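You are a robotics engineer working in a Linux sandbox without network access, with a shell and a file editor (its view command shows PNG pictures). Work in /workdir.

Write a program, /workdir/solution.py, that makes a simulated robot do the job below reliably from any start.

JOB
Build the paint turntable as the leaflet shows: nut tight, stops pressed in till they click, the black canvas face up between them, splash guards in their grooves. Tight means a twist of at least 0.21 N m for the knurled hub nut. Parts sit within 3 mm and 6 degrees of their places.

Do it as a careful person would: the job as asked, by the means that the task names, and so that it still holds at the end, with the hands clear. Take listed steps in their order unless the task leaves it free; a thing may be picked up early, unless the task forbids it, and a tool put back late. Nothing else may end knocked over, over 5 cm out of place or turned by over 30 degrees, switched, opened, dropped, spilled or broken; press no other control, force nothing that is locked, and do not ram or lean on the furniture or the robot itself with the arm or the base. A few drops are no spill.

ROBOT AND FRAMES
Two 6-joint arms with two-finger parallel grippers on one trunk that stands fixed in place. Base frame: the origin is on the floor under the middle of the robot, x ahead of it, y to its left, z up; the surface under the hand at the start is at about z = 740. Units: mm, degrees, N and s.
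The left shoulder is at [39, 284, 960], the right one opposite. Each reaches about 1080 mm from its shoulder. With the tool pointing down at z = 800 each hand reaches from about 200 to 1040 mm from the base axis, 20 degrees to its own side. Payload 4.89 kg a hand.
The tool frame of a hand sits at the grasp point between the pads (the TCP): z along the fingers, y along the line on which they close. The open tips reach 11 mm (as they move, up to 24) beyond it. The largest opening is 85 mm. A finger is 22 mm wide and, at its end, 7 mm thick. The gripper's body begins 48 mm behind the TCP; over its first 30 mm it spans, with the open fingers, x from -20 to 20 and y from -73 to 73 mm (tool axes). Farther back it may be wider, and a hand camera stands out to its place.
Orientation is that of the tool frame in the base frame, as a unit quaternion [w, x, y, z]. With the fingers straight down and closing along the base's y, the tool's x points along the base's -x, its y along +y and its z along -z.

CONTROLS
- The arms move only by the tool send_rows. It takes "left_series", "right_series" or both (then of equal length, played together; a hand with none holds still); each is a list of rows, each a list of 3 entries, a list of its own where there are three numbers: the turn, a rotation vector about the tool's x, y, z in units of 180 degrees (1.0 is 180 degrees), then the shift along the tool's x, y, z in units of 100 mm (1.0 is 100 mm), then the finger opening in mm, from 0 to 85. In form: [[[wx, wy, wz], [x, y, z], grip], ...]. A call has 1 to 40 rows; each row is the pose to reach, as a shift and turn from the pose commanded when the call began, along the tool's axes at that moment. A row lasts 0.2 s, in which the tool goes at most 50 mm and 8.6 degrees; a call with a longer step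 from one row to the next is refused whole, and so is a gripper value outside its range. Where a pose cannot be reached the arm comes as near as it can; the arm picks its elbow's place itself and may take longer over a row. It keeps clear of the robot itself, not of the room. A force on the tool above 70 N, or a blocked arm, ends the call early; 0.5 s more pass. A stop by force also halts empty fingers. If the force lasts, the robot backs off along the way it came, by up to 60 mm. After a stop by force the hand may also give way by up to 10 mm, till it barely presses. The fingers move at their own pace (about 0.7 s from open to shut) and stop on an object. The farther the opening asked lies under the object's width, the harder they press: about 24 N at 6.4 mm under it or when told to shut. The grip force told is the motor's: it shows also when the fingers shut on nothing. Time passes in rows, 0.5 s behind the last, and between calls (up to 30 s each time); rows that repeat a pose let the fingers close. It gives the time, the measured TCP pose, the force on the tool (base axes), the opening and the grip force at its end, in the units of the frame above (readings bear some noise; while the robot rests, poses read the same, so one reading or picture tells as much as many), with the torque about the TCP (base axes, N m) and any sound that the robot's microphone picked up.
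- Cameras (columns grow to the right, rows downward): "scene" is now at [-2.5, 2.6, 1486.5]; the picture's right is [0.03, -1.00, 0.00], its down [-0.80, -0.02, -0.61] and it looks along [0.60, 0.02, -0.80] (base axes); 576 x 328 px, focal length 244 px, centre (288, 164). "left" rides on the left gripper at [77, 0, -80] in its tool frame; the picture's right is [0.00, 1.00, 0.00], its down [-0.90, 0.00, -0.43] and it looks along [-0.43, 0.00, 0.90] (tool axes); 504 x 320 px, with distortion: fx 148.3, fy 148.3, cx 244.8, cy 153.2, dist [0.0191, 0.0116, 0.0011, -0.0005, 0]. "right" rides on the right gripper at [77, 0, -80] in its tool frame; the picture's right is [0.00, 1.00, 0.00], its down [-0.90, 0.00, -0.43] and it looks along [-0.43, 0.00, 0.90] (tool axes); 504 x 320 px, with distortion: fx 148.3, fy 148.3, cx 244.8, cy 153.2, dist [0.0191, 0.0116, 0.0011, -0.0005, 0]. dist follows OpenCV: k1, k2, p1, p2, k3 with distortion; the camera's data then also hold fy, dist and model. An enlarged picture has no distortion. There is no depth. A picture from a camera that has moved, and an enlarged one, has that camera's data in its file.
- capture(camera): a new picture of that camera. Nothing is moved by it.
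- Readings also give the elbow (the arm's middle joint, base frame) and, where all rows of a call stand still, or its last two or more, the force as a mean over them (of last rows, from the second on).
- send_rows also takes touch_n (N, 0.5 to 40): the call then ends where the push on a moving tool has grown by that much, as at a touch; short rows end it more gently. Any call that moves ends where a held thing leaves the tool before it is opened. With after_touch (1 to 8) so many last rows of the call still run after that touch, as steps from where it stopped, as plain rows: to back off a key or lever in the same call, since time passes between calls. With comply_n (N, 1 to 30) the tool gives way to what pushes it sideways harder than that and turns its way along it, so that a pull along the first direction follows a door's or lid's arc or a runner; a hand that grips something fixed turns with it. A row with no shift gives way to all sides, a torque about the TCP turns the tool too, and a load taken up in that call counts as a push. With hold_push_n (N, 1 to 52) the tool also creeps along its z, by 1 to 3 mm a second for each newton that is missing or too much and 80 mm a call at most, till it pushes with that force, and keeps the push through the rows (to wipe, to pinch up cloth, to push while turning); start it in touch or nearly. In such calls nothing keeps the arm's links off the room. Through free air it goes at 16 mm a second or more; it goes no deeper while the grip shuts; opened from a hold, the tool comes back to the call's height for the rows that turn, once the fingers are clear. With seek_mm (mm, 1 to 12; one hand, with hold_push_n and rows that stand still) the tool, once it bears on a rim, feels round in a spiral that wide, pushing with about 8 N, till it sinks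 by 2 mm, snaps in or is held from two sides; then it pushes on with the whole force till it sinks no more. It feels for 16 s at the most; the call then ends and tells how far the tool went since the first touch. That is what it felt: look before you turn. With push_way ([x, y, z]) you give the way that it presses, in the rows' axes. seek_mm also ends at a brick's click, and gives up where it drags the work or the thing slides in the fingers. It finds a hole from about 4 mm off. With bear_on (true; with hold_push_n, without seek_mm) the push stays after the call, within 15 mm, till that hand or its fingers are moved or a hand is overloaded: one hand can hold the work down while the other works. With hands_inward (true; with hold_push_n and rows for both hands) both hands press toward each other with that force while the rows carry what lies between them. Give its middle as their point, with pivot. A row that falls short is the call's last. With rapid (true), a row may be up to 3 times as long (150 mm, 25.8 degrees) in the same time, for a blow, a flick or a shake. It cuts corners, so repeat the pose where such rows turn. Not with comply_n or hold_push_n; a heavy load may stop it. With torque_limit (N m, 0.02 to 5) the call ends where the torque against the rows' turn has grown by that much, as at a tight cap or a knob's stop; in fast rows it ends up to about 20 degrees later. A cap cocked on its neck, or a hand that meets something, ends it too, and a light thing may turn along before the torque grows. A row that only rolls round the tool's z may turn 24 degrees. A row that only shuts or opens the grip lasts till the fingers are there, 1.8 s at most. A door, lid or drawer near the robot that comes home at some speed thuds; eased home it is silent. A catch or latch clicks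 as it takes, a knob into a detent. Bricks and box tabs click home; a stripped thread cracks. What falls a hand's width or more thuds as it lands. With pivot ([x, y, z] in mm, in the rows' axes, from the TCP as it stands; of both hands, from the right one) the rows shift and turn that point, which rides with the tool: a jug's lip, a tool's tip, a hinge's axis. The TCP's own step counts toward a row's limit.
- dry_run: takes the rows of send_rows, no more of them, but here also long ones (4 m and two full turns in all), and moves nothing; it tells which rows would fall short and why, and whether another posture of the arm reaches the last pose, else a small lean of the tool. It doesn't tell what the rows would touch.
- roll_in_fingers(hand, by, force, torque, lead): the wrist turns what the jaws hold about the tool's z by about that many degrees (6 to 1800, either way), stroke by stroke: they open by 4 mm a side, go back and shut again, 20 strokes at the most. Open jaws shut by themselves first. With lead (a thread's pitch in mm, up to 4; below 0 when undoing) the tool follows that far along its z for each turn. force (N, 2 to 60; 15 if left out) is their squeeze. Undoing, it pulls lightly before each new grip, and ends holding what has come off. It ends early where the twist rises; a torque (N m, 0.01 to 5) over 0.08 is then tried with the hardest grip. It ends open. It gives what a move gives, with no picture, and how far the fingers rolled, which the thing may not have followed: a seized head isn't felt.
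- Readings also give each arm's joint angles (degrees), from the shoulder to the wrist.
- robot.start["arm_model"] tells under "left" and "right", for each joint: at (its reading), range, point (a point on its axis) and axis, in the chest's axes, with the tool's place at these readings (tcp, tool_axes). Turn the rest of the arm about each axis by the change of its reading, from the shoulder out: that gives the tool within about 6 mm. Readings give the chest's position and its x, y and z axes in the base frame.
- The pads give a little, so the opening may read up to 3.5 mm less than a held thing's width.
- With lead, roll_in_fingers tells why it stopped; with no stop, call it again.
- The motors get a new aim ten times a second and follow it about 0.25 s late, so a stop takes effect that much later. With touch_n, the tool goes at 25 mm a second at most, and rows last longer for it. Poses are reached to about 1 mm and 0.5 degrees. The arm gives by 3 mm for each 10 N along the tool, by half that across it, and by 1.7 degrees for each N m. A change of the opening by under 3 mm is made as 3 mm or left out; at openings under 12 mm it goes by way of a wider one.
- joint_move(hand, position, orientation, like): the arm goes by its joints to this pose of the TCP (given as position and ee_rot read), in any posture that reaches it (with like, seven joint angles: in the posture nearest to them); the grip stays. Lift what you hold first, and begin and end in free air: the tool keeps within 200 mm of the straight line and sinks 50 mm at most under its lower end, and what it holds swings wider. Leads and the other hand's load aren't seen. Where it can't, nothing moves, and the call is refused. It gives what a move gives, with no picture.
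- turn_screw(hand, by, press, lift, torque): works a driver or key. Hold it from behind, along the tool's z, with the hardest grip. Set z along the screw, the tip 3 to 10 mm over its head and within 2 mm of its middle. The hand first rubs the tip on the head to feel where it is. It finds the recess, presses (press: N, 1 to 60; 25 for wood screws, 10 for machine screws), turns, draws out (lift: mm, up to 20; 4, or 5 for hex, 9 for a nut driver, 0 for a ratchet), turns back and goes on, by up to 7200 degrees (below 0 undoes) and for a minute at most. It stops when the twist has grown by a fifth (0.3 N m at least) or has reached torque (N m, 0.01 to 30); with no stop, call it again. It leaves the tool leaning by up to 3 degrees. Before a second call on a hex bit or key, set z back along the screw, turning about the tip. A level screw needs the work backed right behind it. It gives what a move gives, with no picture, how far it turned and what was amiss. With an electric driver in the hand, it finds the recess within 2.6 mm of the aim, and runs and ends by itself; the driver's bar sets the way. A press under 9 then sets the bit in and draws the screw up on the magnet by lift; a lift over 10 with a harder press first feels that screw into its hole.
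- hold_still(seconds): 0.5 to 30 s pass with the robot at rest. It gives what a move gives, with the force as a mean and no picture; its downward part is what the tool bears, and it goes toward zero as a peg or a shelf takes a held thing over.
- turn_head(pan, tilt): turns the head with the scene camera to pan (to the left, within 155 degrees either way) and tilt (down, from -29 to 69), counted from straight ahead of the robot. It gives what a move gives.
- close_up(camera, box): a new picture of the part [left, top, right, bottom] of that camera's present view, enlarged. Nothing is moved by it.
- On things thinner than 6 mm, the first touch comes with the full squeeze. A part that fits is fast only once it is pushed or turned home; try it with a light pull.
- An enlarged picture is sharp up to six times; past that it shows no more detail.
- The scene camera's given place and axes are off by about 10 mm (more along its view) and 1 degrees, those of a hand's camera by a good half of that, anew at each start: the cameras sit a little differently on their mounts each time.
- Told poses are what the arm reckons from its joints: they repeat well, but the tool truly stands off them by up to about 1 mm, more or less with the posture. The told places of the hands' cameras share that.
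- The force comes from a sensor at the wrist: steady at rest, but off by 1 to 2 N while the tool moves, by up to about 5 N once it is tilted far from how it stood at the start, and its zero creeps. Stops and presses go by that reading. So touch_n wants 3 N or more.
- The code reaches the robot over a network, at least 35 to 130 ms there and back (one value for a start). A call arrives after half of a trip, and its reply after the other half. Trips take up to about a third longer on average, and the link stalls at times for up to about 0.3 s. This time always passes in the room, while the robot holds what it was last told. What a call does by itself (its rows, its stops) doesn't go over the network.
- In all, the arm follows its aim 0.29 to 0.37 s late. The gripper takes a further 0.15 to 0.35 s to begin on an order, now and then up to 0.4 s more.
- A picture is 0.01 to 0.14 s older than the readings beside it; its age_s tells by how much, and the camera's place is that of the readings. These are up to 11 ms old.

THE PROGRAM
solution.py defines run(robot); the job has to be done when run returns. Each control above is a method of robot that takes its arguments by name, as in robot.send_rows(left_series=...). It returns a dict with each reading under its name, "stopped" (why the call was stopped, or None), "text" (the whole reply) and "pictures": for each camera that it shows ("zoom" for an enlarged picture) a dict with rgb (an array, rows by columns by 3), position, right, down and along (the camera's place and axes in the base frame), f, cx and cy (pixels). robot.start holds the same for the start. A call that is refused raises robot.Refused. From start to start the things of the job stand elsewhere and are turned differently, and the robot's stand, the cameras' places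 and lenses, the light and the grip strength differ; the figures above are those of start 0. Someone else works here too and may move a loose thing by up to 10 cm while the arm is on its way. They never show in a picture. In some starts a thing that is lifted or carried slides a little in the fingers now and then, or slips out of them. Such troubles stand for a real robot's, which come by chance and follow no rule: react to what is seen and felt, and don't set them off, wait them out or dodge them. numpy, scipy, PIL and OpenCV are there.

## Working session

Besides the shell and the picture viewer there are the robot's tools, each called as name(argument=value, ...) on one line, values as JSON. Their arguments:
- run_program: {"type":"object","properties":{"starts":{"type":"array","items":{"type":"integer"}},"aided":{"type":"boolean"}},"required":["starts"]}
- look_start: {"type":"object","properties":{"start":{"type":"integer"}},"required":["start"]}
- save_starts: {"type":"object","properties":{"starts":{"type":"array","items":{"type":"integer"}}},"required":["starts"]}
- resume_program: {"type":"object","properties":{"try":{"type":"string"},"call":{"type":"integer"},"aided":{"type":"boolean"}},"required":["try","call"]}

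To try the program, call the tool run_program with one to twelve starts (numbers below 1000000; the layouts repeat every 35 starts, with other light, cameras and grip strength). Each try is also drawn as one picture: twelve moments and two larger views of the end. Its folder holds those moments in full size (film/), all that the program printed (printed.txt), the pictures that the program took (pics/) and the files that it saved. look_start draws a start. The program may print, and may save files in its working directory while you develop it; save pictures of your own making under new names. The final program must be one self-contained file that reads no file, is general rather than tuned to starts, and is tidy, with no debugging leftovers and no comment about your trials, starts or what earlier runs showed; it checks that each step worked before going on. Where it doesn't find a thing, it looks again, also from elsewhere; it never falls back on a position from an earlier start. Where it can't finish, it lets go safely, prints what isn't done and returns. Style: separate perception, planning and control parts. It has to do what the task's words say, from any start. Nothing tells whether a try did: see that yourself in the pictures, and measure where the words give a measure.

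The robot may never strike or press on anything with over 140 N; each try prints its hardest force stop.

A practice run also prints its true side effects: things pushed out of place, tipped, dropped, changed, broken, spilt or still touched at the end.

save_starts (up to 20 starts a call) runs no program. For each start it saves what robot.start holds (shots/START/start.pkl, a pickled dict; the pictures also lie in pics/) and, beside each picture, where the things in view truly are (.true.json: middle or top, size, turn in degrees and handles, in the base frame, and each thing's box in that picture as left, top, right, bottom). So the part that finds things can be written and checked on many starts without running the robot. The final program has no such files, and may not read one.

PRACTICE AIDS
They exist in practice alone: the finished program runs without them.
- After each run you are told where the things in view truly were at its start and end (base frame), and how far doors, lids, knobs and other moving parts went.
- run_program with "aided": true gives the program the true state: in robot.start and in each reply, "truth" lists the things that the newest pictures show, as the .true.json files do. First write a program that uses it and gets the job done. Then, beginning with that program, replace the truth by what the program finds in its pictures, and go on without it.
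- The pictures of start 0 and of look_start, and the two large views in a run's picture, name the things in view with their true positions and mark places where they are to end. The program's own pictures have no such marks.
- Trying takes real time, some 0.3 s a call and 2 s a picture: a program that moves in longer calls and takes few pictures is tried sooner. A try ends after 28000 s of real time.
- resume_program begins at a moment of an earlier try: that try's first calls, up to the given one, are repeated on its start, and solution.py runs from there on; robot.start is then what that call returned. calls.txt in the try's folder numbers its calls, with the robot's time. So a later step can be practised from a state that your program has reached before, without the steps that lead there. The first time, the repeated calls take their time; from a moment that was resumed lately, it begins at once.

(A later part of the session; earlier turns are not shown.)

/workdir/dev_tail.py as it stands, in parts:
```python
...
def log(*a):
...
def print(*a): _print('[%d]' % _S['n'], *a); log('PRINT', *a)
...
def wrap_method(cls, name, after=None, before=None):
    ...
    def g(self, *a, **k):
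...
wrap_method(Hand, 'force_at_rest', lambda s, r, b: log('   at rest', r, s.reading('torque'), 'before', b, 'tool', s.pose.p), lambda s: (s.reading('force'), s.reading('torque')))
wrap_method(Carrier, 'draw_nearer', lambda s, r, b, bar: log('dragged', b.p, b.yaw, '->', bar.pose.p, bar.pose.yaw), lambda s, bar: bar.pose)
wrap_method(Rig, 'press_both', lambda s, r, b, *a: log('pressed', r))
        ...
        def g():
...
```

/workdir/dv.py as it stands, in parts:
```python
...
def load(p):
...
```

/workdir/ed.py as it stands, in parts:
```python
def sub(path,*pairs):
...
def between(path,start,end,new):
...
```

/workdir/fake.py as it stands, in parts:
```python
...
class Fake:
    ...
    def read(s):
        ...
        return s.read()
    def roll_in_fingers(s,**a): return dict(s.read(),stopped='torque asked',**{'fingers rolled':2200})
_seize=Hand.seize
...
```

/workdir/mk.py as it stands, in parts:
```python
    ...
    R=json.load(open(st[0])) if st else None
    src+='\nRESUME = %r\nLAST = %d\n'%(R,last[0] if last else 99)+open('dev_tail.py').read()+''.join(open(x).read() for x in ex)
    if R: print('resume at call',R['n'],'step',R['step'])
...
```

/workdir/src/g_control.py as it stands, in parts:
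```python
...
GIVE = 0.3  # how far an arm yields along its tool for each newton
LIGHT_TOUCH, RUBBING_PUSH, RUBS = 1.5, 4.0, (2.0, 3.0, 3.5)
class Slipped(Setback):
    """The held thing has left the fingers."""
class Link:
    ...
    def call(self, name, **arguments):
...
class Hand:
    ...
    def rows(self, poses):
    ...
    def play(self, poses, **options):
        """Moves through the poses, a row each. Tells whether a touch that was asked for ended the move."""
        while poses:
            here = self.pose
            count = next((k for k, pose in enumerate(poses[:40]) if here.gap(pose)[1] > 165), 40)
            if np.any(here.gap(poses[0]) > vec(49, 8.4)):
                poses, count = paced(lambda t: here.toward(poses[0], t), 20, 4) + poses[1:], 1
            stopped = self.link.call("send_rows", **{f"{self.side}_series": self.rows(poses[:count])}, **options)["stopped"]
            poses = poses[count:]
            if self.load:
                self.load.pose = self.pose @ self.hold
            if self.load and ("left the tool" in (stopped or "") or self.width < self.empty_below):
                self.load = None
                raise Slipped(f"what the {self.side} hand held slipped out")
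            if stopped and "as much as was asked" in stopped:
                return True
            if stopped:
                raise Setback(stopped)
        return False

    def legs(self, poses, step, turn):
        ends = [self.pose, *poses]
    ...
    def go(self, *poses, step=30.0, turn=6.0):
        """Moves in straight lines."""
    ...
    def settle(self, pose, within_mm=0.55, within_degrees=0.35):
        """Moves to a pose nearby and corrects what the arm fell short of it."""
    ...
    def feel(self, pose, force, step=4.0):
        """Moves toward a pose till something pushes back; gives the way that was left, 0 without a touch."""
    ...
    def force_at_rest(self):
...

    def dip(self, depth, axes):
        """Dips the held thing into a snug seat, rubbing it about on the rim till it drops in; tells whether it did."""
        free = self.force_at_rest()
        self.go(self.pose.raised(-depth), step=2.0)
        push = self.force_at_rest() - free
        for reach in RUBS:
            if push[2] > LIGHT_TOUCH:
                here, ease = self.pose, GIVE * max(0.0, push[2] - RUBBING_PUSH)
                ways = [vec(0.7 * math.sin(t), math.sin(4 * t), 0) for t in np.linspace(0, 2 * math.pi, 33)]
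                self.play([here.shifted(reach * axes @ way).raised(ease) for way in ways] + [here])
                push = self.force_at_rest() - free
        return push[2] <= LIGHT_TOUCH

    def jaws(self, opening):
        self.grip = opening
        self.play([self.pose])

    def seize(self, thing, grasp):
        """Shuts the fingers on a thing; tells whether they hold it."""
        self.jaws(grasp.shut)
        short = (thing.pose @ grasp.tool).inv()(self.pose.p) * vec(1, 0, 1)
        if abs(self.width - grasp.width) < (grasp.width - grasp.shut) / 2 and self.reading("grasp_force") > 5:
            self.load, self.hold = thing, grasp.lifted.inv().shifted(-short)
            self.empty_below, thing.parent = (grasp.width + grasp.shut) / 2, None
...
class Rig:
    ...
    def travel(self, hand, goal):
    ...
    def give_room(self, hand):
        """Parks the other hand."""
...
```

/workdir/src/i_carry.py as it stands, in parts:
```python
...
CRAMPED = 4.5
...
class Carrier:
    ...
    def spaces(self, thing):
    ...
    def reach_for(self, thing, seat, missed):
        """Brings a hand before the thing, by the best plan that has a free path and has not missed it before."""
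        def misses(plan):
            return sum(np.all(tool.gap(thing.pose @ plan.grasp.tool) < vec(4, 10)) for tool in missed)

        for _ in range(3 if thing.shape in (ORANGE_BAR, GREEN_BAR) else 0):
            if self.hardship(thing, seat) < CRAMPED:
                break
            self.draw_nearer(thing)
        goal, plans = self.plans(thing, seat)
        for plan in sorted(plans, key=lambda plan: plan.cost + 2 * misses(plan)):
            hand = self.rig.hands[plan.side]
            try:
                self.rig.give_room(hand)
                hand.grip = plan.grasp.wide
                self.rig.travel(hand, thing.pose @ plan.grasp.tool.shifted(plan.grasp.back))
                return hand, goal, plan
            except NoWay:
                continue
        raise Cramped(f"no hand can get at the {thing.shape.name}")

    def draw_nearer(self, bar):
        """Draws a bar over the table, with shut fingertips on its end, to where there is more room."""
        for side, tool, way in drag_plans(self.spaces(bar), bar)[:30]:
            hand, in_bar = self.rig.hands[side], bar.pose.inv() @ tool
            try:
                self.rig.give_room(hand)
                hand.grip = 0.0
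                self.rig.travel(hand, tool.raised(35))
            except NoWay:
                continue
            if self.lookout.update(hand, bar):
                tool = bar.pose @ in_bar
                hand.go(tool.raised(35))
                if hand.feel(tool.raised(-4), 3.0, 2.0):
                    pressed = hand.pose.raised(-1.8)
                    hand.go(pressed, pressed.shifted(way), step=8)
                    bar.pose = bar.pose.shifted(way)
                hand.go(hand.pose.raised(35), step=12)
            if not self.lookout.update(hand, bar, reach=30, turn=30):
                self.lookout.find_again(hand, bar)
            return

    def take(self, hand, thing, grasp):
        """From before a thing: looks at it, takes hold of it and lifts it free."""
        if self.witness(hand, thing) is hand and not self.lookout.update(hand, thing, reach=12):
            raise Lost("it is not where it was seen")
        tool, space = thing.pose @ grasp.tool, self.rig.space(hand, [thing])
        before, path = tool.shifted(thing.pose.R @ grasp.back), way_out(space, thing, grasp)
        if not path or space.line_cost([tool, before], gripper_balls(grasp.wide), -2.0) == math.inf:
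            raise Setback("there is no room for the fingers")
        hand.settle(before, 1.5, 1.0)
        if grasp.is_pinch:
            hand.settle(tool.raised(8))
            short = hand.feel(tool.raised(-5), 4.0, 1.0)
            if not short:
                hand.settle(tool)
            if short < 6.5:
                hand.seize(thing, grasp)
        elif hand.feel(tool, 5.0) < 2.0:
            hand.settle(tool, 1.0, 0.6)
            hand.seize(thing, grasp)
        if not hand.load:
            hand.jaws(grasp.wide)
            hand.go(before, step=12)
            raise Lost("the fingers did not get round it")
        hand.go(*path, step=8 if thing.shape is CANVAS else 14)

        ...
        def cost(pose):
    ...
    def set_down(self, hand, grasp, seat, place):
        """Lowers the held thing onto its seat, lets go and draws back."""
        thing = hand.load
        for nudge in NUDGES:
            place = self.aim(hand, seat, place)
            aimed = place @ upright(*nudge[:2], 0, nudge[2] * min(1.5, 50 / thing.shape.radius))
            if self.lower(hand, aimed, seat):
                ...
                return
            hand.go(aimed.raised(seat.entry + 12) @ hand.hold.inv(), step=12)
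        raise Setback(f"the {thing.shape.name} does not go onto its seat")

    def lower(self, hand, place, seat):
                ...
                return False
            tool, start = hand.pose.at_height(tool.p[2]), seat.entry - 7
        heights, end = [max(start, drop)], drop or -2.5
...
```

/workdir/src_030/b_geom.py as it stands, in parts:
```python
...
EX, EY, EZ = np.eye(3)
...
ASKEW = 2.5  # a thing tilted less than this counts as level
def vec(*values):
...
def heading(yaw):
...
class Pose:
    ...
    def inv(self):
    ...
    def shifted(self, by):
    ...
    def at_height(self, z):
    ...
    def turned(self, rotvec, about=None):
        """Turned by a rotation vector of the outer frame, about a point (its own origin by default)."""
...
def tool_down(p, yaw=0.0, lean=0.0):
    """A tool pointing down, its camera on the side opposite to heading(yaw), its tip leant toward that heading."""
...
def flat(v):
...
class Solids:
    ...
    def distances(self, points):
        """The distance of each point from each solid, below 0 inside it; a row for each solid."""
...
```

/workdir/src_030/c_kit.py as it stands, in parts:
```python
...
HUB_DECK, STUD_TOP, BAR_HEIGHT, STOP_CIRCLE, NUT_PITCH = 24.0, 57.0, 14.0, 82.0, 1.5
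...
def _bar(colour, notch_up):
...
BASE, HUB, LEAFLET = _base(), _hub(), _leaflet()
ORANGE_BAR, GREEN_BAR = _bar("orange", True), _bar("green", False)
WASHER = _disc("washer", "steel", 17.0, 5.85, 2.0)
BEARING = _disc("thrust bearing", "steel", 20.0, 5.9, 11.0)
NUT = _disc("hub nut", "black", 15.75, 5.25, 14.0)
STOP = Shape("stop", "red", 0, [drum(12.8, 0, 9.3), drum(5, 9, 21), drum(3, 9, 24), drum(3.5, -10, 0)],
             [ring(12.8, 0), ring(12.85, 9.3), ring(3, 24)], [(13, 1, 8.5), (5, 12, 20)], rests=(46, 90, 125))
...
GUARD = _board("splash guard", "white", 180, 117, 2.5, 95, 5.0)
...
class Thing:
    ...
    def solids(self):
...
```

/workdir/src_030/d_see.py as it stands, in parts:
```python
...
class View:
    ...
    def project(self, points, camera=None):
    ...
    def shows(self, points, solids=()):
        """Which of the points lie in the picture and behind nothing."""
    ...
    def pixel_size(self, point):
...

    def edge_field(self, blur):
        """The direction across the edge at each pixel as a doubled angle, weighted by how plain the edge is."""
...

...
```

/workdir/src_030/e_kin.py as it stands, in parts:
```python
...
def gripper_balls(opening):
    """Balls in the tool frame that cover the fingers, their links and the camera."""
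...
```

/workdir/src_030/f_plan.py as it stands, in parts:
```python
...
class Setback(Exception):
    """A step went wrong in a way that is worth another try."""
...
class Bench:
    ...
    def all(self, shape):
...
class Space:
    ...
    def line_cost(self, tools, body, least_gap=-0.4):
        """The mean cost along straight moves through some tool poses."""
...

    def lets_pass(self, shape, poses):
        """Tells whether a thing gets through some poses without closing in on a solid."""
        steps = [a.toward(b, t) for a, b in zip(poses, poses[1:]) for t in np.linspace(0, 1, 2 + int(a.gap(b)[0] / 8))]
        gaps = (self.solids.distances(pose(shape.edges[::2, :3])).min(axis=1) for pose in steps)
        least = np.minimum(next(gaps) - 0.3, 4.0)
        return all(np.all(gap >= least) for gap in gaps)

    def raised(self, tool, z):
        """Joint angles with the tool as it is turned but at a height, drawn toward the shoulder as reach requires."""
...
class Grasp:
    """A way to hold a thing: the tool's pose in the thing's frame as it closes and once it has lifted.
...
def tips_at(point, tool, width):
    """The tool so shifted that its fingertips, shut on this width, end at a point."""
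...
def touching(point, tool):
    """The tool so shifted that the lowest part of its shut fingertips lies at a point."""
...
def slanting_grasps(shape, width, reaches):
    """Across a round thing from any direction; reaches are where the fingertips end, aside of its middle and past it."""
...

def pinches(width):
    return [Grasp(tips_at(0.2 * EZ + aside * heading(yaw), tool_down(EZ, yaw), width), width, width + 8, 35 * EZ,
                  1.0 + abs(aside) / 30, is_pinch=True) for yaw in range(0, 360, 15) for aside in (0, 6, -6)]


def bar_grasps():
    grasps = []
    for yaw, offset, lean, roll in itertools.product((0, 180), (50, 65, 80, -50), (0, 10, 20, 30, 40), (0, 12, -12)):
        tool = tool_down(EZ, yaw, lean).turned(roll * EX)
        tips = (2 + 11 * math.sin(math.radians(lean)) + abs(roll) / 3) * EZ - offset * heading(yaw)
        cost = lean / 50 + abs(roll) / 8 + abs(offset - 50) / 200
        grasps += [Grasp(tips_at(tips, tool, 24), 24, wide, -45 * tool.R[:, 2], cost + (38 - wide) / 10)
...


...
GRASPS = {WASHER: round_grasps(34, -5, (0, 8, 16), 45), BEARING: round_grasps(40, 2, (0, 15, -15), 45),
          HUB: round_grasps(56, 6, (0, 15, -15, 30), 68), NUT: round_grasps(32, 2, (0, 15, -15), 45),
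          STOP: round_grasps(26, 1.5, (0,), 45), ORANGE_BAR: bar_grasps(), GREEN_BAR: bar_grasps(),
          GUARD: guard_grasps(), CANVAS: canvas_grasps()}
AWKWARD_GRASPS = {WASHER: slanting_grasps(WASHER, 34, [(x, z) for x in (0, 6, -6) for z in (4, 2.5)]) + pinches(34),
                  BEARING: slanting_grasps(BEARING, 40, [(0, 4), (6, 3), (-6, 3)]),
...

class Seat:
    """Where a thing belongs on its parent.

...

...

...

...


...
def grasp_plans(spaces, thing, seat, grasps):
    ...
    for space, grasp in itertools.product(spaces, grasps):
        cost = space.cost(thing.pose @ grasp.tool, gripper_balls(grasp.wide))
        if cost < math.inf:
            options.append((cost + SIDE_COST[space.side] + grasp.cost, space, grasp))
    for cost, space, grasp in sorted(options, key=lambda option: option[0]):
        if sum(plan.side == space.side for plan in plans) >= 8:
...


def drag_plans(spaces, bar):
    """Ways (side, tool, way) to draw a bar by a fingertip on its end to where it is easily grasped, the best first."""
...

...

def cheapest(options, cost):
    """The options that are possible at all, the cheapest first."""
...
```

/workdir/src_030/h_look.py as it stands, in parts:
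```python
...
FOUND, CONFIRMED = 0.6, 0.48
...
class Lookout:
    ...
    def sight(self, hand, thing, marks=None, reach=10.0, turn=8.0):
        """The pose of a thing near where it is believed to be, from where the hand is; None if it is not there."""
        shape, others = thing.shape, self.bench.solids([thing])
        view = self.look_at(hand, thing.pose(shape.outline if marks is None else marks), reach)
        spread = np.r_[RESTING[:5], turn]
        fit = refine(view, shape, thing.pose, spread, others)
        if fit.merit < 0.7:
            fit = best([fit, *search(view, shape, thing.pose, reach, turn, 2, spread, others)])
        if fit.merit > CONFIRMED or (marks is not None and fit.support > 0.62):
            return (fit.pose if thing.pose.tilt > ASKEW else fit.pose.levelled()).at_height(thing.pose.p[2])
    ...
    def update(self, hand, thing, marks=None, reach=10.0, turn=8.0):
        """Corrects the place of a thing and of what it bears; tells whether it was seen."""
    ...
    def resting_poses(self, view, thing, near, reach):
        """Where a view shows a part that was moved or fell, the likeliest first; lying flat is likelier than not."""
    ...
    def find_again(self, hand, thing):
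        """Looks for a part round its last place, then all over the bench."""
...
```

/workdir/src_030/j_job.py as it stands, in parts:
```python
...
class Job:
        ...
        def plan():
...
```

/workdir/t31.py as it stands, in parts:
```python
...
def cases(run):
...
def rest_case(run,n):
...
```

```bash
cd /workdir; python3 - <<'E'
from ed import *
between('src/g_control.py',"    def dip(self","    def jaws(self",'''    def dip(self, depth, axes):
        """Dips the held thing into a snug seat, rubbing it about on the rim till it drops in; tells whether it did.

        Rubbing may also ease the push by turning the thing in the fingers, so it is then tried a little deeper.
        """
        def push_after(poses):
            self.play(poses)
            return self.force_at_rest() - free

        free = self.force_at_rest()
        push = push_after(self.legs([self.pose.raised(-depth)], 2.0, 4.0))
        if push[2] < LIGHT_TOUCH:
            return True
        figure = [axes @ vec(0.7 * math.sin(t), math.sin(4 * t), 0) for t in np.linspace(0, 2 * math.pi, 33)]
        for reach in RUBS:
            eased = self.pose.raised(GIVE * max(0.0, push[2] - RUBBING_PUSH))
            push = push_after([*(eased.shifted(reach * way) for way in figure), self.pose])
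            if push[2] < LIGHT_TOUCH:
                deeper = self.pose.shifted(GIVE * flat(push)).raised(-depth)
                return push_after(self.legs([deeper], 2.0, 4.0))[2] < 1.6 * LIGHT_TOUCH
        return False

''')
between('src/g_control.py',"            stopped = self.link.call(\"send_rows\"","        return False\n\n    def legs",'''            reply = self.link.call("send_rows", **{f"{self.side}_series": self.rows(poses[:count])}, **options)
            stopped = reply["stopped"] or ""
            if self.load:
                self.load.pose = self.pose @ self.hold
            if self.load and ("left the tool" in stopped or self.width < self.empty_below):
                self.load = None
                raise Slipped(f"what the {self.side} hand held slipped out")
            if "as much as was asked" in stopped:
                return True
            if stopped and "left the tool" not in stopped:
                raise Setback(stopped)
            poses = poses[len(poses[:count]) - bool(stopped):]
''')
sub('src/i_carry.py',"tool, start = hand.pose.at_height(tool.p[2]), seat.entry - 7","tool, start = hand.pose.at_height(tool.p[2]), hand.pose.p[2] - tool.p[2] - 3",
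"hand.go(aimed.raised(seat.entry + 12) @ hand.hold.inv(), step=12)","hand.go(aimed.raised(seat.entry + 18) @ hand.hold.inv(), step=12)",
'''            if not short:
                hand.settle(tool)
            if short < 6.5:
''','''            if short < 6.5:
                hand.go(hand.pose.raised(-3) if short else tool, step=2)
''',
'''        for _ in range(3 if thing.shape in (ORANGE_BAR, GREEN_BAR) else 0):
            if self.hardship(thing, seat) < CRAMPED:
                break
            self.draw_nearer(thing)
        goal, plans = self.plans(thing, seat)
''','''        goal, plans = self.plans(thing, seat)
        for _ in range(3):
            if plans and (plans[0].cost < CRAMPED or thing.shape not in BARS) or not self.drag(thing):
                break
            goal, plans = self.plans(thing, seat)
''')
between('src/i_carry.py',"    def draw_nearer(self","    def take(self",'''    def drag(self, thing):
        """Draws a thing along, with shut fingertips on its top, to where there is more room; tells if there is a way."""
        for side, tool, way in drag_plans(self.spaces(thing), thing)[:30]:
            hand, in_thing = self.rig.hands[side], thing.pose.inv() @ tool
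            try:
                self.rig.give_room(hand)
                hand.grip = 0.0
                self.rig.travel(hand, tool.raised(35))
            except NoWay:
                continue
            if self.lookout.update(hand, thing):
                tool = thing.pose @ in_thing
                hand.go(tool.raised(35))
                if hand.feel(tool.raised(-4), 3.0, 2.0):
                    pressed = hand.pose.raised(-1.8)
                    hand.go(pressed, pressed.shifted(way), step=8)
                    thing.pose = thing.pose.shifted(way)
                hand.go(hand.pose.raised(35), step=12)
            if not self.lookout.update(hand, thing, reach=30, turn=30):
                self.lookout.find_again(hand, thing)
            return True
        return False

''')
sub('src/c_kit.py','''ORANGE_BAR, GREEN_BAR = _bar("orange", True), _bar("green", False)''','''BARS = ORANGE_BAR, GREEN_BAR = _bar("orange", True), _bar("green", False)''')
between('src/f_plan.py',"def drag_plans(","def cheapest(",'''def drag_plans(spaces, thing):
    """Ways (side, tool, way) to draw a level thing by a fingertip to where it is easily grasped, the best first."""
    def hardship(moved):
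        return min(space.cost(moved @ g.tool, gripper_balls(g.wide)) + g.cost for space in spaces for g in grasps)

    shape, pose, shut = thing.shape, thing.pose, gripper_balls(0)
    if pose.tilt > ASKEW or shape not in DRAGS:
        return []
    (spots, lengths), plans = DRAGS[shape], []
    grasps = [g for g in (PINCHES if shape is WASHER else GRASPS[shape])[::2] if g.cost < 1]
    ways = [length * heading(yaw) for length in lengths for yaw in range(0, 360, 30)]
    ways = [(2 * min(hardship(pose.shifted(way)), 9) + np.linalg.norm(way) / lengths[-1], way) for way in ways
            if spaces[0].bears(shape, pose.shifted(way)) and spaces[0].lets_pass(shape, [pose, pose.shifted(way)], 1.5)]
    for space, spot in itertools.product(spaces, pose(spots)):
        tools = [touching(spot, tool_down(EZ, yaw).turned(lean * heading(axis)))
                 for yaw in range(-120, 121, 60) for axis in range(0, 360, 10) for lean in (10, 20, 30, 38, 45)]
        tools = cheapest(tools, lambda tool: space.cost(tool, shut) + 1 + tool.R[2, 2])[:6]
        plans += [(cost + space.line_cost([tool, tool.shifted(way), tool.shifted(way).raised(35)], shut)
                   + space.cost(tool, shut), space.side, tool, way) for cost, way in ways for tool in tools]
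    return [plan[1:] for plan in cheapest(plans, lambda plan: plan[0])]


''')
between('src/f_plan.py',"def pinches(","def bar_grasps(",'''def pinches(width):
    """Across a thin disc that lies flat. Square fingertips ride up over its rim, so they lean and meet it by a corner."""
    grasps = []
    for yaw, lean, ahead in itertools.product(range(0, 360, 15), (15, -15, 28, -28), (9, 12, 7)):
        tips = math.copysign(ahead, lean) * heading(yaw) + (0.2 + 11 * math.sin(math.radians(abs(lean)))) * EZ
        grasps.append(Grasp(tips_at(tips, tool_down(EZ, yaw, lean), width), width, width + 8, 35 * EZ,
                            abs(lean) / 60 + abs(ahead - 9) / 6, is_pinch=True))
    return grasps


''')
between('src/f_plan.py',"AWKWARD_GRASPS =","class Seat:",'''PINCHES, OFF_MIDDLE = pinches(34), [(0, 4), (6, 3), (-6, 3)]
AWKWARD_GRASPS = {WASHER: slanting_grasps(WASHER, 34, [(x, z) for x in (0, 6, -6) for z in (4, 2.5)]) + PINCHES,
                  BEARING: slanting_grasps(BEARING, 40, OFF_MIDDLE), HUB: slanting_grasps(HUB, 56, [(0, 7)]),
                  NUT: slanting_grasps(NUT, 32, OFF_MIDDLE), STOP: slanting_grasps(STOP, 26, OFF_MIDDLE)}
LIFT_FREE = {GUARD: 22.0, STOP: 11.0, WASHER: 4.0}
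# where a fingertip is set on a thing to draw it along, and how far it may be drawn
DRAGS = {**{bar: ([(x, 0, BAR_HEIGHT) for x in (92, -92)], (70, 110, 150)) for bar in BARS},
         **{disc: (disc.core[::2], (25, 50, 80)) for disc in (WASHER, BEARING, NUT)}}


''')
sub('src/f_plan.py','''    def lets_pass(self, shape, poses):
        """Tells whether a thing gets through some poses without closing in on a solid."""''','''    def bears(self, shape, pose):
        """Tells whether there is something under all of a thing's foot."""
        return self.solids.distances(pose(shape.edges[shape.edges[:, 2] < 0.5, :3])).min(axis=0).max() < 1.0

    def lets_pass(self, shape, poses, graze=0.3):
        """Tells whether a thing gets through some poses without closing in on a solid by more than a graze."""''',
"next(gaps) - 0.3, 4.0","next(gaps) - graze, 4.0",
'''        cost = space.cost(thing.pose @ grasp.tool, gripper_balls(grasp.wide))
        if cost < math.inf:
''','''        cost = space.cost(thing.pose @ grasp.tool, gripper_balls(grasp.wide))
        if cost < math.inf and (thing.shape is not WASHER
                                or space.cost(thing.pose @ grasp.tool, gripper_balls(grasp.width)) < math.inf):
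''')
sub('src/d_see.py','''    def edge_field(self, blur):''','''    def disregard(self, points):
        """Paints over what some points span, so that it has none of the kit's colours."""
        hull = cv2.convexHull(self.project(points).round().astype(np.int32))
        cv2.fillConvexPoly(self.hsv, hull, (200, 1, 1))
        cv2.polylines(self.hsv, [hull], True, (200, 1, 1), 1 + int(4 / self.pixel_size(points[0])))

    def edge_field(self, blur):''')
sub('src/h_look.py','''        shape, others = thing.shape, self.bench.solids([thing])
        found = [(fit.merit + 0.06''','''        shape, others = thing.shape, self.bench.solids([thing])
        for fellow in (t for t in self.bench.all(shape) if t is not thing and shape is not GUARD):
            if view.shows(fellow.pose(shape.spots), self.bench.solids([thing, fellow])).any():
                view.disregard(fellow.pose(shape.edges[:, :3]))
        found = [(fit.merit + 0.06''',
"        if fit.merit > CONFIRMED or (marks is not None and fit.support > 0.62):",
"        if fit.merit > CONFIRMED or fit.support > (0.62 if marks is not None or thing.pose.tilt > ASKEW else 1):")
sub('dev_tail.py',"wrap_method(Carrier, 'draw_nearer', lambda s, r, b, bar: log('dragged', b.p","wrap_method(Carrier, 'drag', lambda s, r, b, bar: log('dragged', r, b.p")
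sub('fake.py',"    def roll_in_fingers(","    def hold_still(s,**a): s.t+=.7; return s.read()\n    def roll_in_fingers(")
E
cat > t34.py <<'E'
src=open('t31.py').read().rsplit('\nif __name__',1)[0]; exec(src)
for run,ns in (('030_start44',(170,172,192)),('030_start47',(218,229,242,255,265,267)),('030_start37',None)):
    C=[c for c in cases(run) if c['kind']=='rest' and (ns is None and c['shape']=='stop' and c['reach']>100 or ns and c['n'] in ns)]
    for n in sorted({c['n'] for c in C})[:6]:
        j,thing,v,c=rest_case(run,n); t0=time.time(); r=j.lookout.resting_poses(v,thing,c['near'],c['reach'])
        T_=[(t['centre'],t['tilt']) for t in c['truth'] if thing.shape.name in t['name'] and 'centre' in t]
        print(run,n,thing.shape.name,'%.0fs'%(time.time()-t0),[(p(thing.shape.middle).round().tolist(),round(p.tilt)) for p in r[:3]],'|',T_[:2])
E
python3 t34.py
```

```text
030_start44 170 washer 9s [([862.0, 95.0, 751.0], 37), ([863.0, 95.0, 750.0], 33), ([864.0, 97.0, 745.0], 14)] | [([858.0, 9.0, 741.0], 0), ([705.0, -110.0, 758.0], 0)]
030_start44 172 washer 11s [] | [([858.0, 9.0, 741.0], 0), ([705.0, -110.0, 758.0], 0)]
030_start44 192 stop 5s [] | [([551.0, -30.0, 753.0], 90), ([442.0, 35.0, 761.0], 0)]
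030_start47 218 stop 12s [([520.0, 363.0, 751.0], 38)] | [([506.0, 141.0, 752.0], 125), ([392.0, 235.0, 761.0], 0)]
030_start47 229 stop 5s [] | [([506.0, 141.0, 752.0], 125), ([392.0, 235.0, 761.0], 0)]
030_start47 242 stop 7s [] | [([506.0, 141.0, 752.0], 125), ([392.0, 235.0, 761.0], 0)]
030_start47 255 stop 2s [] | [([506.0, 141.0, 752.0], 125), ([392.0, 235.0, 761.0], 0)]
030_start47 265 stop 3s [] | [([506.0, 141.0, 752.0], 125), ([392.0, 235.0, 761.0], 0)]
030_start47 267 stop 2s [] | [([506.0, 141.0, 752.0], 125), ([392.0, 235.0, 761.0], 0)]
030_start37 206 stop 7s [([535.0, 24.0, 775.0], 148), ([535.0, 25.0, 775.0], 147), ([535.0, 25.0, 775.0], 147)] | [([294.0, 20.0, 754.0], 42), ([392.0, 85.0, 761.0], 0)]
030_start37 219 stop 10s [] | [([294.0, 20.0, 754.0], 42), ([392.0, 86.0, 761.0], 0)]
030_start37 230 stop 10s [] | [([294.0, 20.0, 754.0], 42), ([392.0, 86.0, 761.0], 0)]
030_start37 243 stop 10s [] | [([294.0, 20.0, 754.0], 42), ([392.0, 86.0, 761.0], 0)]
030_start37 249 stop 7s [] | [([294.0, 20.0, 754.0], 42), ([392.0, 86.0, 761.0], 0)]
030_start37 259 stop 8s [] | [([294.0, 20.0, 754.0], 42), ([392.0, 86.0, 761.0], 0)]
```

```bash
cd /workdir; wc -l src/*; cat t34.py; cat t31.py; cat dev.py
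```

```text
    16 src/a_head.py
   160 src/b_geom.py
   177 src/c_kit.py
   320 src/d_see.py
   110 src/e_kin.py
   491 src/f_plan.py
   285 src/g_control.py
   349 src/h_look.py
   215 src/i_carry.py
   282 src/j_job.py
  2405 total
src=open('t31.py').read().rsplit('\nif __name__',1)[0]; exec(src)
for run,ns in (('030_start44',(170,172,192)),('030_start47',(218,229,242,255,265,267)),('030_start37',None)):
    C=[c for c in cases(run) if c['kind']=='rest' and (ns is None and c['shape']=='stop' and c['reach']>100 or ns and c['n'] in ns)]
    for n in sorted({c['n'] for c in C})[:6]:
        j,thing,v,c=rest_case(run,n); t0=time.time(); r=j.lookout.resting_poses(v,thing,c['near'],c['reach'])
        T_=[(t['centre'],t['tilt']) for t in c['truth'] if thing.shape.name in t['name'] and 'centre' in t]
        print(run,n,thing.shape.name,'%.0fs'%(time.time()-t0),[(p(thing.shape.middle).round().tolist(),round(p.tilt)) for p in r[:3]],'|',T_[:2])
src=open('t20.py').read().rsplit('\nif __name__',1)[0]; exec(src)
import pickle
def un(o):
    if isinstance(o,tuple) and o and isinstance(o[0],str):
        if o[0]=='Pose': return Pose(o[1],o[2])
        if o[0]=='Solid': return Solid(Pose(o[1],o[2]),o[3],o[4])
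        if o[0]=='Shape': return SHAPES[o[1]]
    if isinstance(o,(list,tuple)): return [un(x) for x in o]
    return o
def cases(run):
    f=open(f'runs/{run}/cases.pkl','rb'); out=[]
    while True:
        try: out.append(pickle.load(f))
        except EOFError: return out
def rest_case(run,n):
    c=[c for c in cases(run) if c['kind']=='rest' and c['n']==n][0]
    R=Fake(); j=Job(R); R.job=j; b=j.bench
    th=[Thing(SHAPES[a],un(p)) for a,p,_ in c['things']]; thing=[t for t,x in zip(th,c['things']) if x[2]][0]
    b.base,b.leaflet,b.things=th[0],th[1],th[2:]; b.holders=un(c['holders']); b.spots=c['spots']
    v=View(pic(log_pics(run)[n]),brightness=c['brightness']); v.camera=un(c['camera']); v.blockers=un(c['blockers'])
    return j,thing,v,c
if __name__=='__main__':
    j,thing,v,c=rest_case('029_start40',259); thing.pose=un(c['result'])[0]
    print(thing.pose.p,thing.pose.R[:,2],j.bench.spots)
    seat=righting_seat(j.bench,thing); print(len(seat.poses))
    for sp in j.carrier.spaces(thing):
        G=GRASPS[STOP]+AWKWARD_GRASPS[STOP]
        ok=[g for g in G if sp.cost(thing.pose@g.tool,gripper_balls(g.wide))<math.inf]
        ok2=[g for g in ok if sp.line_cost([thing.pose@g.tool,(thing.pose@g.tool).shifted(thing.pose.R@g.back)],gripper_balls(g.wide))<math.inf]
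        ok3=[g for g in ok2 if best_place(sp,g,seat.places(),6)[0]<math.inf]
        print(sp.side,len(ok),len(ok2),len(ok3),[(thing.pose@g.tool).R[:,2] for g in ok2][:6])
    ims=[draw(v,[(STOP,thing.pose)],1)]
    for run,n in (('029_start37',51),('029_start44',63),('029_start44',61)):
        j,thing,v,c=rest_case(run,n); ims.append(draw(v,[(WASHER,un(c['result'])[0])],1))
    sheet(ims,2)
import glob,json,os,sys,time
exec(''.join(open('src/'+f).read() for f in sorted(os.listdir('src')) if f[0] in 'abcdef'))
np.set_printoptions(precision=2,suppress=True,linewidth=160)
def pic(p):
    d=json.load(open(p[:-4]+'.json')); d['rgb']=cv2.imread(p)[:,:,::-1].copy(); return d
CAM=Pose((77,0,-80),np.c_[[0,1,0],[-.9037,0,-.4282],[-.4282,0,.9037]])
def hand_view(p,w=85,corr=Pose()):
    v=View(pic(p),corr); tool=v.told@CAM.inv(); v.tool=tool; v.blockers=[s.placed(tool) for s in gripper_blockers(w)]; return v
def draw(view,items,scale=2):
    im=cv2.resize((view.rgb[:,:,::-1]*255).astype('u1'),None,fx=scale,fy=scale,interpolation=cv2.INTER_CUBIC)
    for shape,pose,*o in items:
        m=Match(view,shape,pose,o[0] if o else [],1.5)
        for p,off,w in zip(view.project(pose(m.points)),m.offsets,m.weights):
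            good=w>.5 and abs(off)<1.2
            cv2.circle(im,tuple(int(round((c+.5)*scale*4-2)) for c in p),4,(0,255,255) if good else (255,0,255),-1,cv2.LINE_AA,2)
    return im
def sheet(ims,cols,out='v/a.png',scale=1):
    h=max(i.shape[0] for i in ims); w=max(i.shape[1] for i in ims); M=np.zeros((-(-len(ims)//cols)*h,cols*w,3),'u1')
    for k,i in enumerate(ims): M[k//cols*h:k//cols*h+i.shape[0],k%cols*w:k%cols*w+i.shape[1]]=i
    cv2.imwrite(out,cv2.resize(M,None,fx=scale,fy=scale,interpolation=cv2.INTER_AREA))
from truth_list import truth
def T(s,name): return [t for t in truth(s%35) if name in t['name']]
def survey_pics(s): return sorted(glob.glob(f'runs/021_start{s}/pics/*.png'))[-17:]
STARTS=[0,1,5,8,9,12,15,17,45]
def run_state(run,k=1):
    d=json.load(open(f'runs/{run}/state_{k:02d}.json')); return d
def mount_of(run,side,k=1): return Pose(*run_state(run,k)['hands'][side]['mount'])
def log_pics(run):
    """call number -> picture path"""
    calls=[int(l.split()[0]) for l in open(f'runs/{run}/calls.txt') if 'close_up' in l]
    return dict(zip(calls,sorted(glob.glob(f'runs/{run}/pics/*zoom.png'))))
```

```bash
cd /workdir; cat src/a_head.py src/b_geom.py src/c_kit.py
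```

```text
"""Builds the paint turntable of the leaflet with two arms and their hand cameras.

Parts of this file: geometry, perception, planning, control, and the job's steps.
Units are mm, degrees, N and s; places are in the robot's base frame.
"""
import collections
import functools
import itertools
import math

import cv2
import numpy as np
from scipy.optimize import least_squares
from scipy.spatial.distance import cdist
from scipy.spatial.transform import Rotation

# ======================================================================================
# Geometry
# ======================================================================================

EX, EY, EZ = np.eye(3)
TOOL_DOWN = np.diag([-1.0, 1.0, -1.0])
ASKEW = 2.5  # a thing tilted less than this counts as level


def vec(*values):
    return np.array(values, float)


def unit(v):
    return v / np.linalg.norm(v, axis=-1, keepdims=True)


def rot(rotvec):
    """Rotation matrix of a rotation vector in degrees."""
    return Rotation.from_rotvec(rotvec, degrees=True).as_matrix()


def rotvec_of(R):
    return Rotation.from_matrix(R).as_rotvec(degrees=True)


def heading(yaw):
    return vec(math.cos(math.radians(yaw)), math.sin(math.radians(yaw)), 0.0)


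def wrap(angle, period=360.0):
    return (angle + period / 2) % period - period / 2


class Pose:
    """A rigid placement: axes R and origin p."""

    def __init__(self, p=(0.0, 0.0, 0.0), R=None):
        self.p = np.array(p, float)
        self.R = np.eye(3) if R is None else np.array(R, float)

    def __matmul__(self, other):
        return Pose(self.p + self.R @ other.p, self.R @ other.R)

    def __call__(self, points):
        return np.asarray(points, float) @ self.R.T + self.p

    def inv(self):
        return Pose(-self.R.T @ self.p, self.R.T)

    def shifted(self, by):
        return Pose(self.p + by, self.R)

    def raised(self, dz):
        return self.shifted(dz * EZ)

    def at_height(self, z):
        return self.raised(z - self.p[2])

    def turned(self, rotvec, about=None):
        """Turned by a rotation vector of the outer frame, about a point (its own origin by default)."""
        about = self.p if about is None else about
        Q = rot(rotvec)
        return Pose(about + Q @ (self.p - about), Q @ self.R)

    def toward(self, other, t):
        return Pose(self.p + t * (other.p - self.p), self.R @ rot(t * rotvec_of(self.R.T @ other.R)))

    def gap(self, other):
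        """Distance and angle to another pose."""
        return np.linalg.norm(other.p - self.p), np.linalg.norm(rotvec_of(self.R.T @ other.R))

    def levelled(self):
        return upright(*self.p, self.yaw)

    @property
    def yaw(self):
        return bearing_of(self.R[:, 0])

    @property
    def tilt(self):
        return math.degrees(math.acos(np.clip(self.R[2, 2], -1, 1)))


def upright(x, y, z, yaw=0.0):
    return Pose((x, y, z), rot(yaw * EZ))


def tool_down(p, yaw=0.0, lean=0.0):
    """A tool pointing down, its camera on the side opposite to heading(yaw), its tip leant toward that heading."""
    return Pose(p, rot(yaw * EZ) @ rot(-lean * EY) @ TOOL_DOWN)


def tool_level(p, yaw, pitch, camera_side):
    """A tool pointing along heading(yaw) and pitched down, its fingers one over the other."""
    z, y = heading(yaw), camera_side * EZ
    return Pose(p, rot(pitch * np.cross(EZ, z)) @ np.c_[np.cross(y, z), y, z])


def bearing_of(v):
    return math.degrees(math.atan2(v[1], v[0]))


def flat(v):
    return v * vec(1, 1, 0)


class Solid:
    """A box with half sizes along the axes of a pose or, if round, the cylinder about its z axis that fits in it."""

    def __init__(self, pose, half, is_round=False):
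        self.pose, self.half, self.is_round = pose, np.array(half, float), is_round

    def placed(self, pose):
        return Solid(pose @ self.pose, self.half, self.is_round)

    def grown(self, by):
        return Solid(self.pose, self.half + by, self.is_round)

    def hides(self, eye, points, slack=0.15):
        """Which of the points lie behind this solid, as seen from the eye."""
        o, d = (eye - self.pose.p) @ self.pose.R, (points - eye) @ self.pose.R
        d, half = np.where(np.abs(d) < 1e-9, 1e-9, d), self.half - slack
        near, far = (-half - o) / d, (half - o) / d
        enter, leave = np.minimum(near, far).max(axis=1), np.maximum(near, far).min(axis=1)
        if self.is_round:
            a, b = (d[:, :2] ** 2).sum(axis=1), d[:, :2] @ o[:2]
            root = np.sqrt(np.maximum(b * b - a * (o[:2] @ o[:2] - half[0] ** 2), 0))
            enter, leave = np.maximum(enter, (-b - root) / a), np.minimum(leave, (-b + root) / a)
        return np.maximum(enter, 0) < np.minimum(leave, 1)


class Solids:
    """Many solids, stacked for measuring distances."""

    def __init__(self, solids):
        self.p, self.R = np.array([s.pose.p for s in solids]), np.array([s.pose.R for s in solids])
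        self.half, self.is_round = np.array([s.half for s in solids]), np.array([s.is_round for s in solids])

    def distances(self, points):
        """The distance of each point from each solid, below 0 inside it; a row for each solid."""
        q = np.abs((points - self.p[:, None]) @ self.R)
        q[self.is_round, :, 0] = np.hypot(q[self.is_round, :, 0], q[self.is_round, :, 1])
        q[self.is_round, :, 1] = 0
        d = q - self.half[:, None]
        return np.sqrt((np.maximum(d, 0) ** 2).sum(axis=-1)) + np.minimum(d.max(axis=-1), 0)


def block(low, high):
    return Solid(Pose(np.add(low, high) / 2), np.abs(np.subtract(high, low)) / 2)


def slab(half_x, half_y, low, high, x=0.0, y=0.0):
    return block((x - half_x, y - half_y, low), (x + half_x, y + half_y, high))


def drum(radius, low, high):
    return Solid(Pose((0, 0, (low + high) / 2)), (radius, radius, (high - low) / 2), True)


# ======================================================================================
# The kit: each shape has its origin in the middle of its foot
# ======================================================================================

TABLE_Z = 740.0
PLATE_TOP, SPINDLE_TOP, POST_TOP, GROOVE = 17.0, 47.0, 87.0, 122.5
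HUB_DECK, STUD_TOP, BAR_HEIGHT, STOP_CIRCLE, NUT_PITCH = 24.0, 57.0, 14.0, 82.0, 1.5
QUARTERS = (0.0, 90.0, 180.0, 270.0)


def ring(radius, z, x=0.0, y=0.0):
    """Edge samples, as rows of place and direction, round a level circle."""
    t = np.linspace(0, 2 * math.pi, int(12 + 3 * radius), endpoint=False)
    return np.c_[x + radius * np.cos(t), y + radius * np.sin(t), np.full(len(t), z), -np.sin(t), np.cos(t), 0 * t]


def line(start, end, spacing):
    start, way = np.array(start, float), np.subtract(end, start)
    count = max(2, round(np.linalg.norm(way) / spacing))
    t = (np.arange(count) + 1.0) / (count + 1)
    return np.c_[start + t[:, None] * way, np.tile(unit(way), (count, 1))]


def outline(corners, z, spacing):
    return np.vstack([line((*a, z), (*b, z), spacing) for a, b in zip(corners, [*corners[1:], corners[0]])])


def rectangle(half_x, half_y, x=0.0, y=0.0):
    return [(x + half_x, y + half_y), (x - half_x, y + half_y), (x - half_x, y - half_y), (x + half_x, y - half_y)]


def prism(corners, low, high, spacing):
    uprights = [line((*c, low), (*c, high), spacing) for c in corners]
    return np.vstack([outline(corners, low, spacing), outline(corners, high, spacing), *uprights])


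def placed_edges(edges, pose):
    return np.c_[pose(edges[:, :3]), edges[:, 3:] @ pose.R.T]


def four_times(edges):
    return np.vstack([placed_edges(edges, upright(0, 0, 0, yaw)) for yaw in QUARTERS])


class Shape:
    """What a kind of thing looks like and what room it takes.

    face is the solid whose top shows its colour, period the turn after which it looks the same (0 if round),
    barrels are upright round walls (radius, low, high) whose outline depends on where they are seen from,
    and rests are the tilts at which it may come to lie when it falls.
    """

    def __init__(self, name, colour, period, solids, edges, barrels=(), face=None, rests=()):
        self.name, self.colour, self.period, self.rests = name, colour, period, rests
        self.solids, self.edges, self.barrels = solids, np.vstack(edges), barrels
        self.height, self.middle = self.edges[:, 2].max(), solids[0].pose.p
        self.radius = np.hypot(self.edges[:, 0], self.edges[:, 1]).max()
        self._describe_face(face or solids[0])

    def _describe_face(self, face):
        """Places to sample when searching: the face's core, spots all over it, its rim from inside and outside."""
        half, circle = face.half, np.array([heading(30.0 * k) for k in range(12)])
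        self.detail = min(half[:2].max() / 14, half[:2].min(), max(3.5, half[:2].min() / 22))
        self.apart = np.clip(1.2 * half, 8, 140) * (1.6 if self.period == 180 else 1.0)
        self.core = face.pose(0.72 * half[:2].min() * circle[::2] + half[2] * EZ)
        if face.is_round:
            spots, rim, outward = np.vstack([0.6 * circle, 0.82 * circle]), circle, circle
        else:
            spots = np.array([(x, y, 0) for x in np.linspace(-0.92, 0.92, 12) for y in (-0.7, 0, 0.7)])
            outward = np.repeat(circle[::3], 2, axis=0)
            rim = outward + np.cross(EZ, outward) * np.tile([[0.4], [-0.4]], (4, 1))
        self.spots = face.pose((spots + EZ) * half)
        self.inside = face.pose((rim + EZ) * half - outward * np.minimum(3.0, 0.6 * half))
        self.outside = face.pose((rim + EZ) * half + outward * 3.5)
        points, normal = self.edges[:, :3], face.pose.R[:, 2]
        hidden = np.any([s.hides(face.pose(1e4 * EZ), points + 0.3 * normal) for s in self.solids], axis=0)
        on_top = ((points - face.pose.p) @ normal > half[2] - 0.8) & (np.abs(self.edges[:, 3:] @ normal) < 0.5)
        self.crest = self.edges[on_top & ~hidden]
        self.outline = (self.crest if self.radius > 50 else self.edges)[::2, :3]

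    def laid(self, R, spot):
        """The pose with these axes in which the shape's middle lies over a spot and its lowest edge as high as that."""
        return Pose(spot - flat(R @ self.middle) - (self.edges[:, :3] @ R[2]).min() * EZ, R)

    def edges_from(self, eye):
        """All edge samples, with the outlines of round walls for an eye in the shape's frame."""
        found, bearing = [self.edges], bearing_of(eye)
        for radius, low, high in self.barrels:
            if math.hypot(eye[0], eye[1]) > 1.5 * radius:
                spread = math.degrees(math.acos(radius / math.hypot(eye[0], eye[1])))
                for foot in (radius * heading(bearing + spread), radius * heading(bearing - spread)):
                    found.append(line(foot + low * EZ, foot + high * EZ, 2.0))
        return np.vstack(found)


def _base():
    half = [(110.6, 110.6), (119.25, 110.6), (119.25, 117.6), (125.75, 117.6), (125.75, 110.6), (134.2, 110.6)]
    top = half + [(134.2, 134.2)] + [c[::-1] for c in half[:0:-1]]
    post = [outline(top, POST_TOP, 3.0)]
    post += [line((*c, PLATE_TOP), (*c, POST_TOP), 9.0) for c in rectangle(11.85, 11.85, GROOVE, GROOVE)]
    post += [line((134, -110, PLATE_TOP), (134, 110, PLATE_TOP), 6.0)]
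    solids = [slab(134, 134, 0, PLATE_TOP), drum(5, PLATE_TOP, SPINDLE_TOP - 3),
              drum(3.2, PLATE_TOP, SPINDLE_TOP)]
    solids += [slab(11.8, 11.8, PLATE_TOP, POST_TOP, x, y) for x, y in rectangle(GROOVE, GROOVE)]
    return Shape("base", "wood", 90, solids, [four_times(np.vstack(post)), ring(3.2, SPINDLE_TOP)],
                 [(5, PLATE_TOP + 14, SPINDLE_TOP - 4)])


def _hub():
    lug = [(13.2, 13.2), (23.5, 13.2), (19.0, 19.0), (13.2, 23.5)]
    lugs = four_times(np.vstack([outline(lug, 30, 1.5), line((13.2, 13.2, 24), (23.5, 13.2, 24), 2.0),
                                 line((13.2, 13.2, 24), (13.2, 23.5, 24), 2.0)]))
    solids = [drum(27.8, 0, HUB_DECK - 0.4), drum(5, HUB_DECK, STUD_TOP - 4),
              drum(3, HUB_DECK, STUD_TOP)]
    solids += [slab(3.5, 3.5, HUB_DECK, 30, x, y) for x, y in rectangle(16.7, 16.7)]
    return Shape("hub", "purple", 90, solids, [ring(28, 0.3), ring(27.9, HUB_DECK - 0.4), lugs, ring(3.0, STUD_TOP)],
                 [(28, 1, HUB_DECK - 1), (5, 32, STUD_TOP - 5)], rests=(25, 90, 130))


def _bar(colour, notch_up):
    flat, notched = (0.0, BAR_HEIGHT) if notch_up else (BAR_HEIGHT, 0.0)
    middle = BAR_HEIGHT / 2
    edges = [outline(rectangle(100, 12), flat, 4.0), outline(rectangle(12.5, 12), middle, 3.0),
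             ring(5.8, flat), ring(5.8, middle)]
    solids = [slab(12.5, 12, flat, middle)]
    for side in (1, -1):
        edges += [outline(rectangle(43.75, 12, side * 56.25), notched, 4.0)]
        edges += [ring(3.6, z, side * STOP_CIRCLE) for z in (0.0, BAR_HEIGHT)]
        edges += [line((side * 100, y, 0), (side * 100, y, BAR_HEIGHT), 3.0) for y in (12, -12)]
        solids += [slab(43.75, 12, 0, BAR_HEIGHT, side * 56.25)]
    return Shape(colour + " cross arm", colour, 180, solids, edges, face=slab(100, 12, 0, BAR_HEIGHT))


def _disc(name, colour, radius, bore, height):
    """Its rims are bevelled."""
    edges = [ring(radius - 0.3, height - 0.1), ring(bore, height), ring(radius - 0.2, 0.1)]
    return Shape(name, colour, 0, [drum(radius - 0.3, 0, height - 0.1)], edges,
                 [(radius - 0.1, 1, height - 1)] if height > 5 else [], rests=(25, 55, 90))


def _leaflet():
    """The board leans back from its foot, which runs along x; it faces +y."""
    board = Pose((0, 0, 3), rot(-60.5 * EX)) @ Pose((0, -151.5, 0))
    edges = placed_edges(outline(rectangle(211.7, 151.5), 0, 10.0), board)
    return Shape("leaflet", "paper", 360, [slab(211.7, 151.5, -3, 0).placed(board)], [edges])


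def _board(name, colour, period, half_x, half_y, height, spacing):
    return Shape(name, colour, period, [slab(half_x, half_y, 0, height)],
                 [prism(rectangle(half_x, half_y), 0, height, spacing)])


BASE, HUB, LEAFLET = _base(), _hub(), _leaflet()
BARS = ORANGE_BAR, GREEN_BAR = _bar("orange", True), _bar("green", False)
WASHER = _disc("washer", "steel", 17.0, 5.85, 2.0)
BEARING = _disc("thrust bearing", "steel", 20.0, 5.9, 11.0)
NUT = _disc("hub nut", "black", 15.75, 5.25, 14.0)
STOP = Shape("stop", "red", 0, [drum(12.8, 0, 9.3), drum(5, 9, 21), drum(3, 9, 24), drum(3.5, -10, 0)],
             [ring(12.8, 0), ring(12.85, 9.3), ring(3, 24)], [(13, 1, 8.5), (5, 12, 20)], rests=(46, 90, 125))
CANVAS = _board("canvas", "black", 90, 75, 75, 18, 5.0)
GUARD = _board("splash guard", "white", 180, 117, 2.5, 95, 5.0)
GUARD.edges = np.vstack([GUARD.edges] + [line((x, -2.5, 95), (x, 2.5, 95), 0.6) for x in (117, -117)])


class Thing:
    """A thing of some shape where it is believed to be, and the thing that it is mounted on."""

    def __init__(self, shape, pose):
        self.shape, self.pose, self.parent = shape, pose, None

    def solids(self):
        return [s.placed(self.pose) for s in self.shape.solids]

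    def rides_on(self, other):
        return self is other or (self.parent is not None and self.parent.rides_on(other))
```

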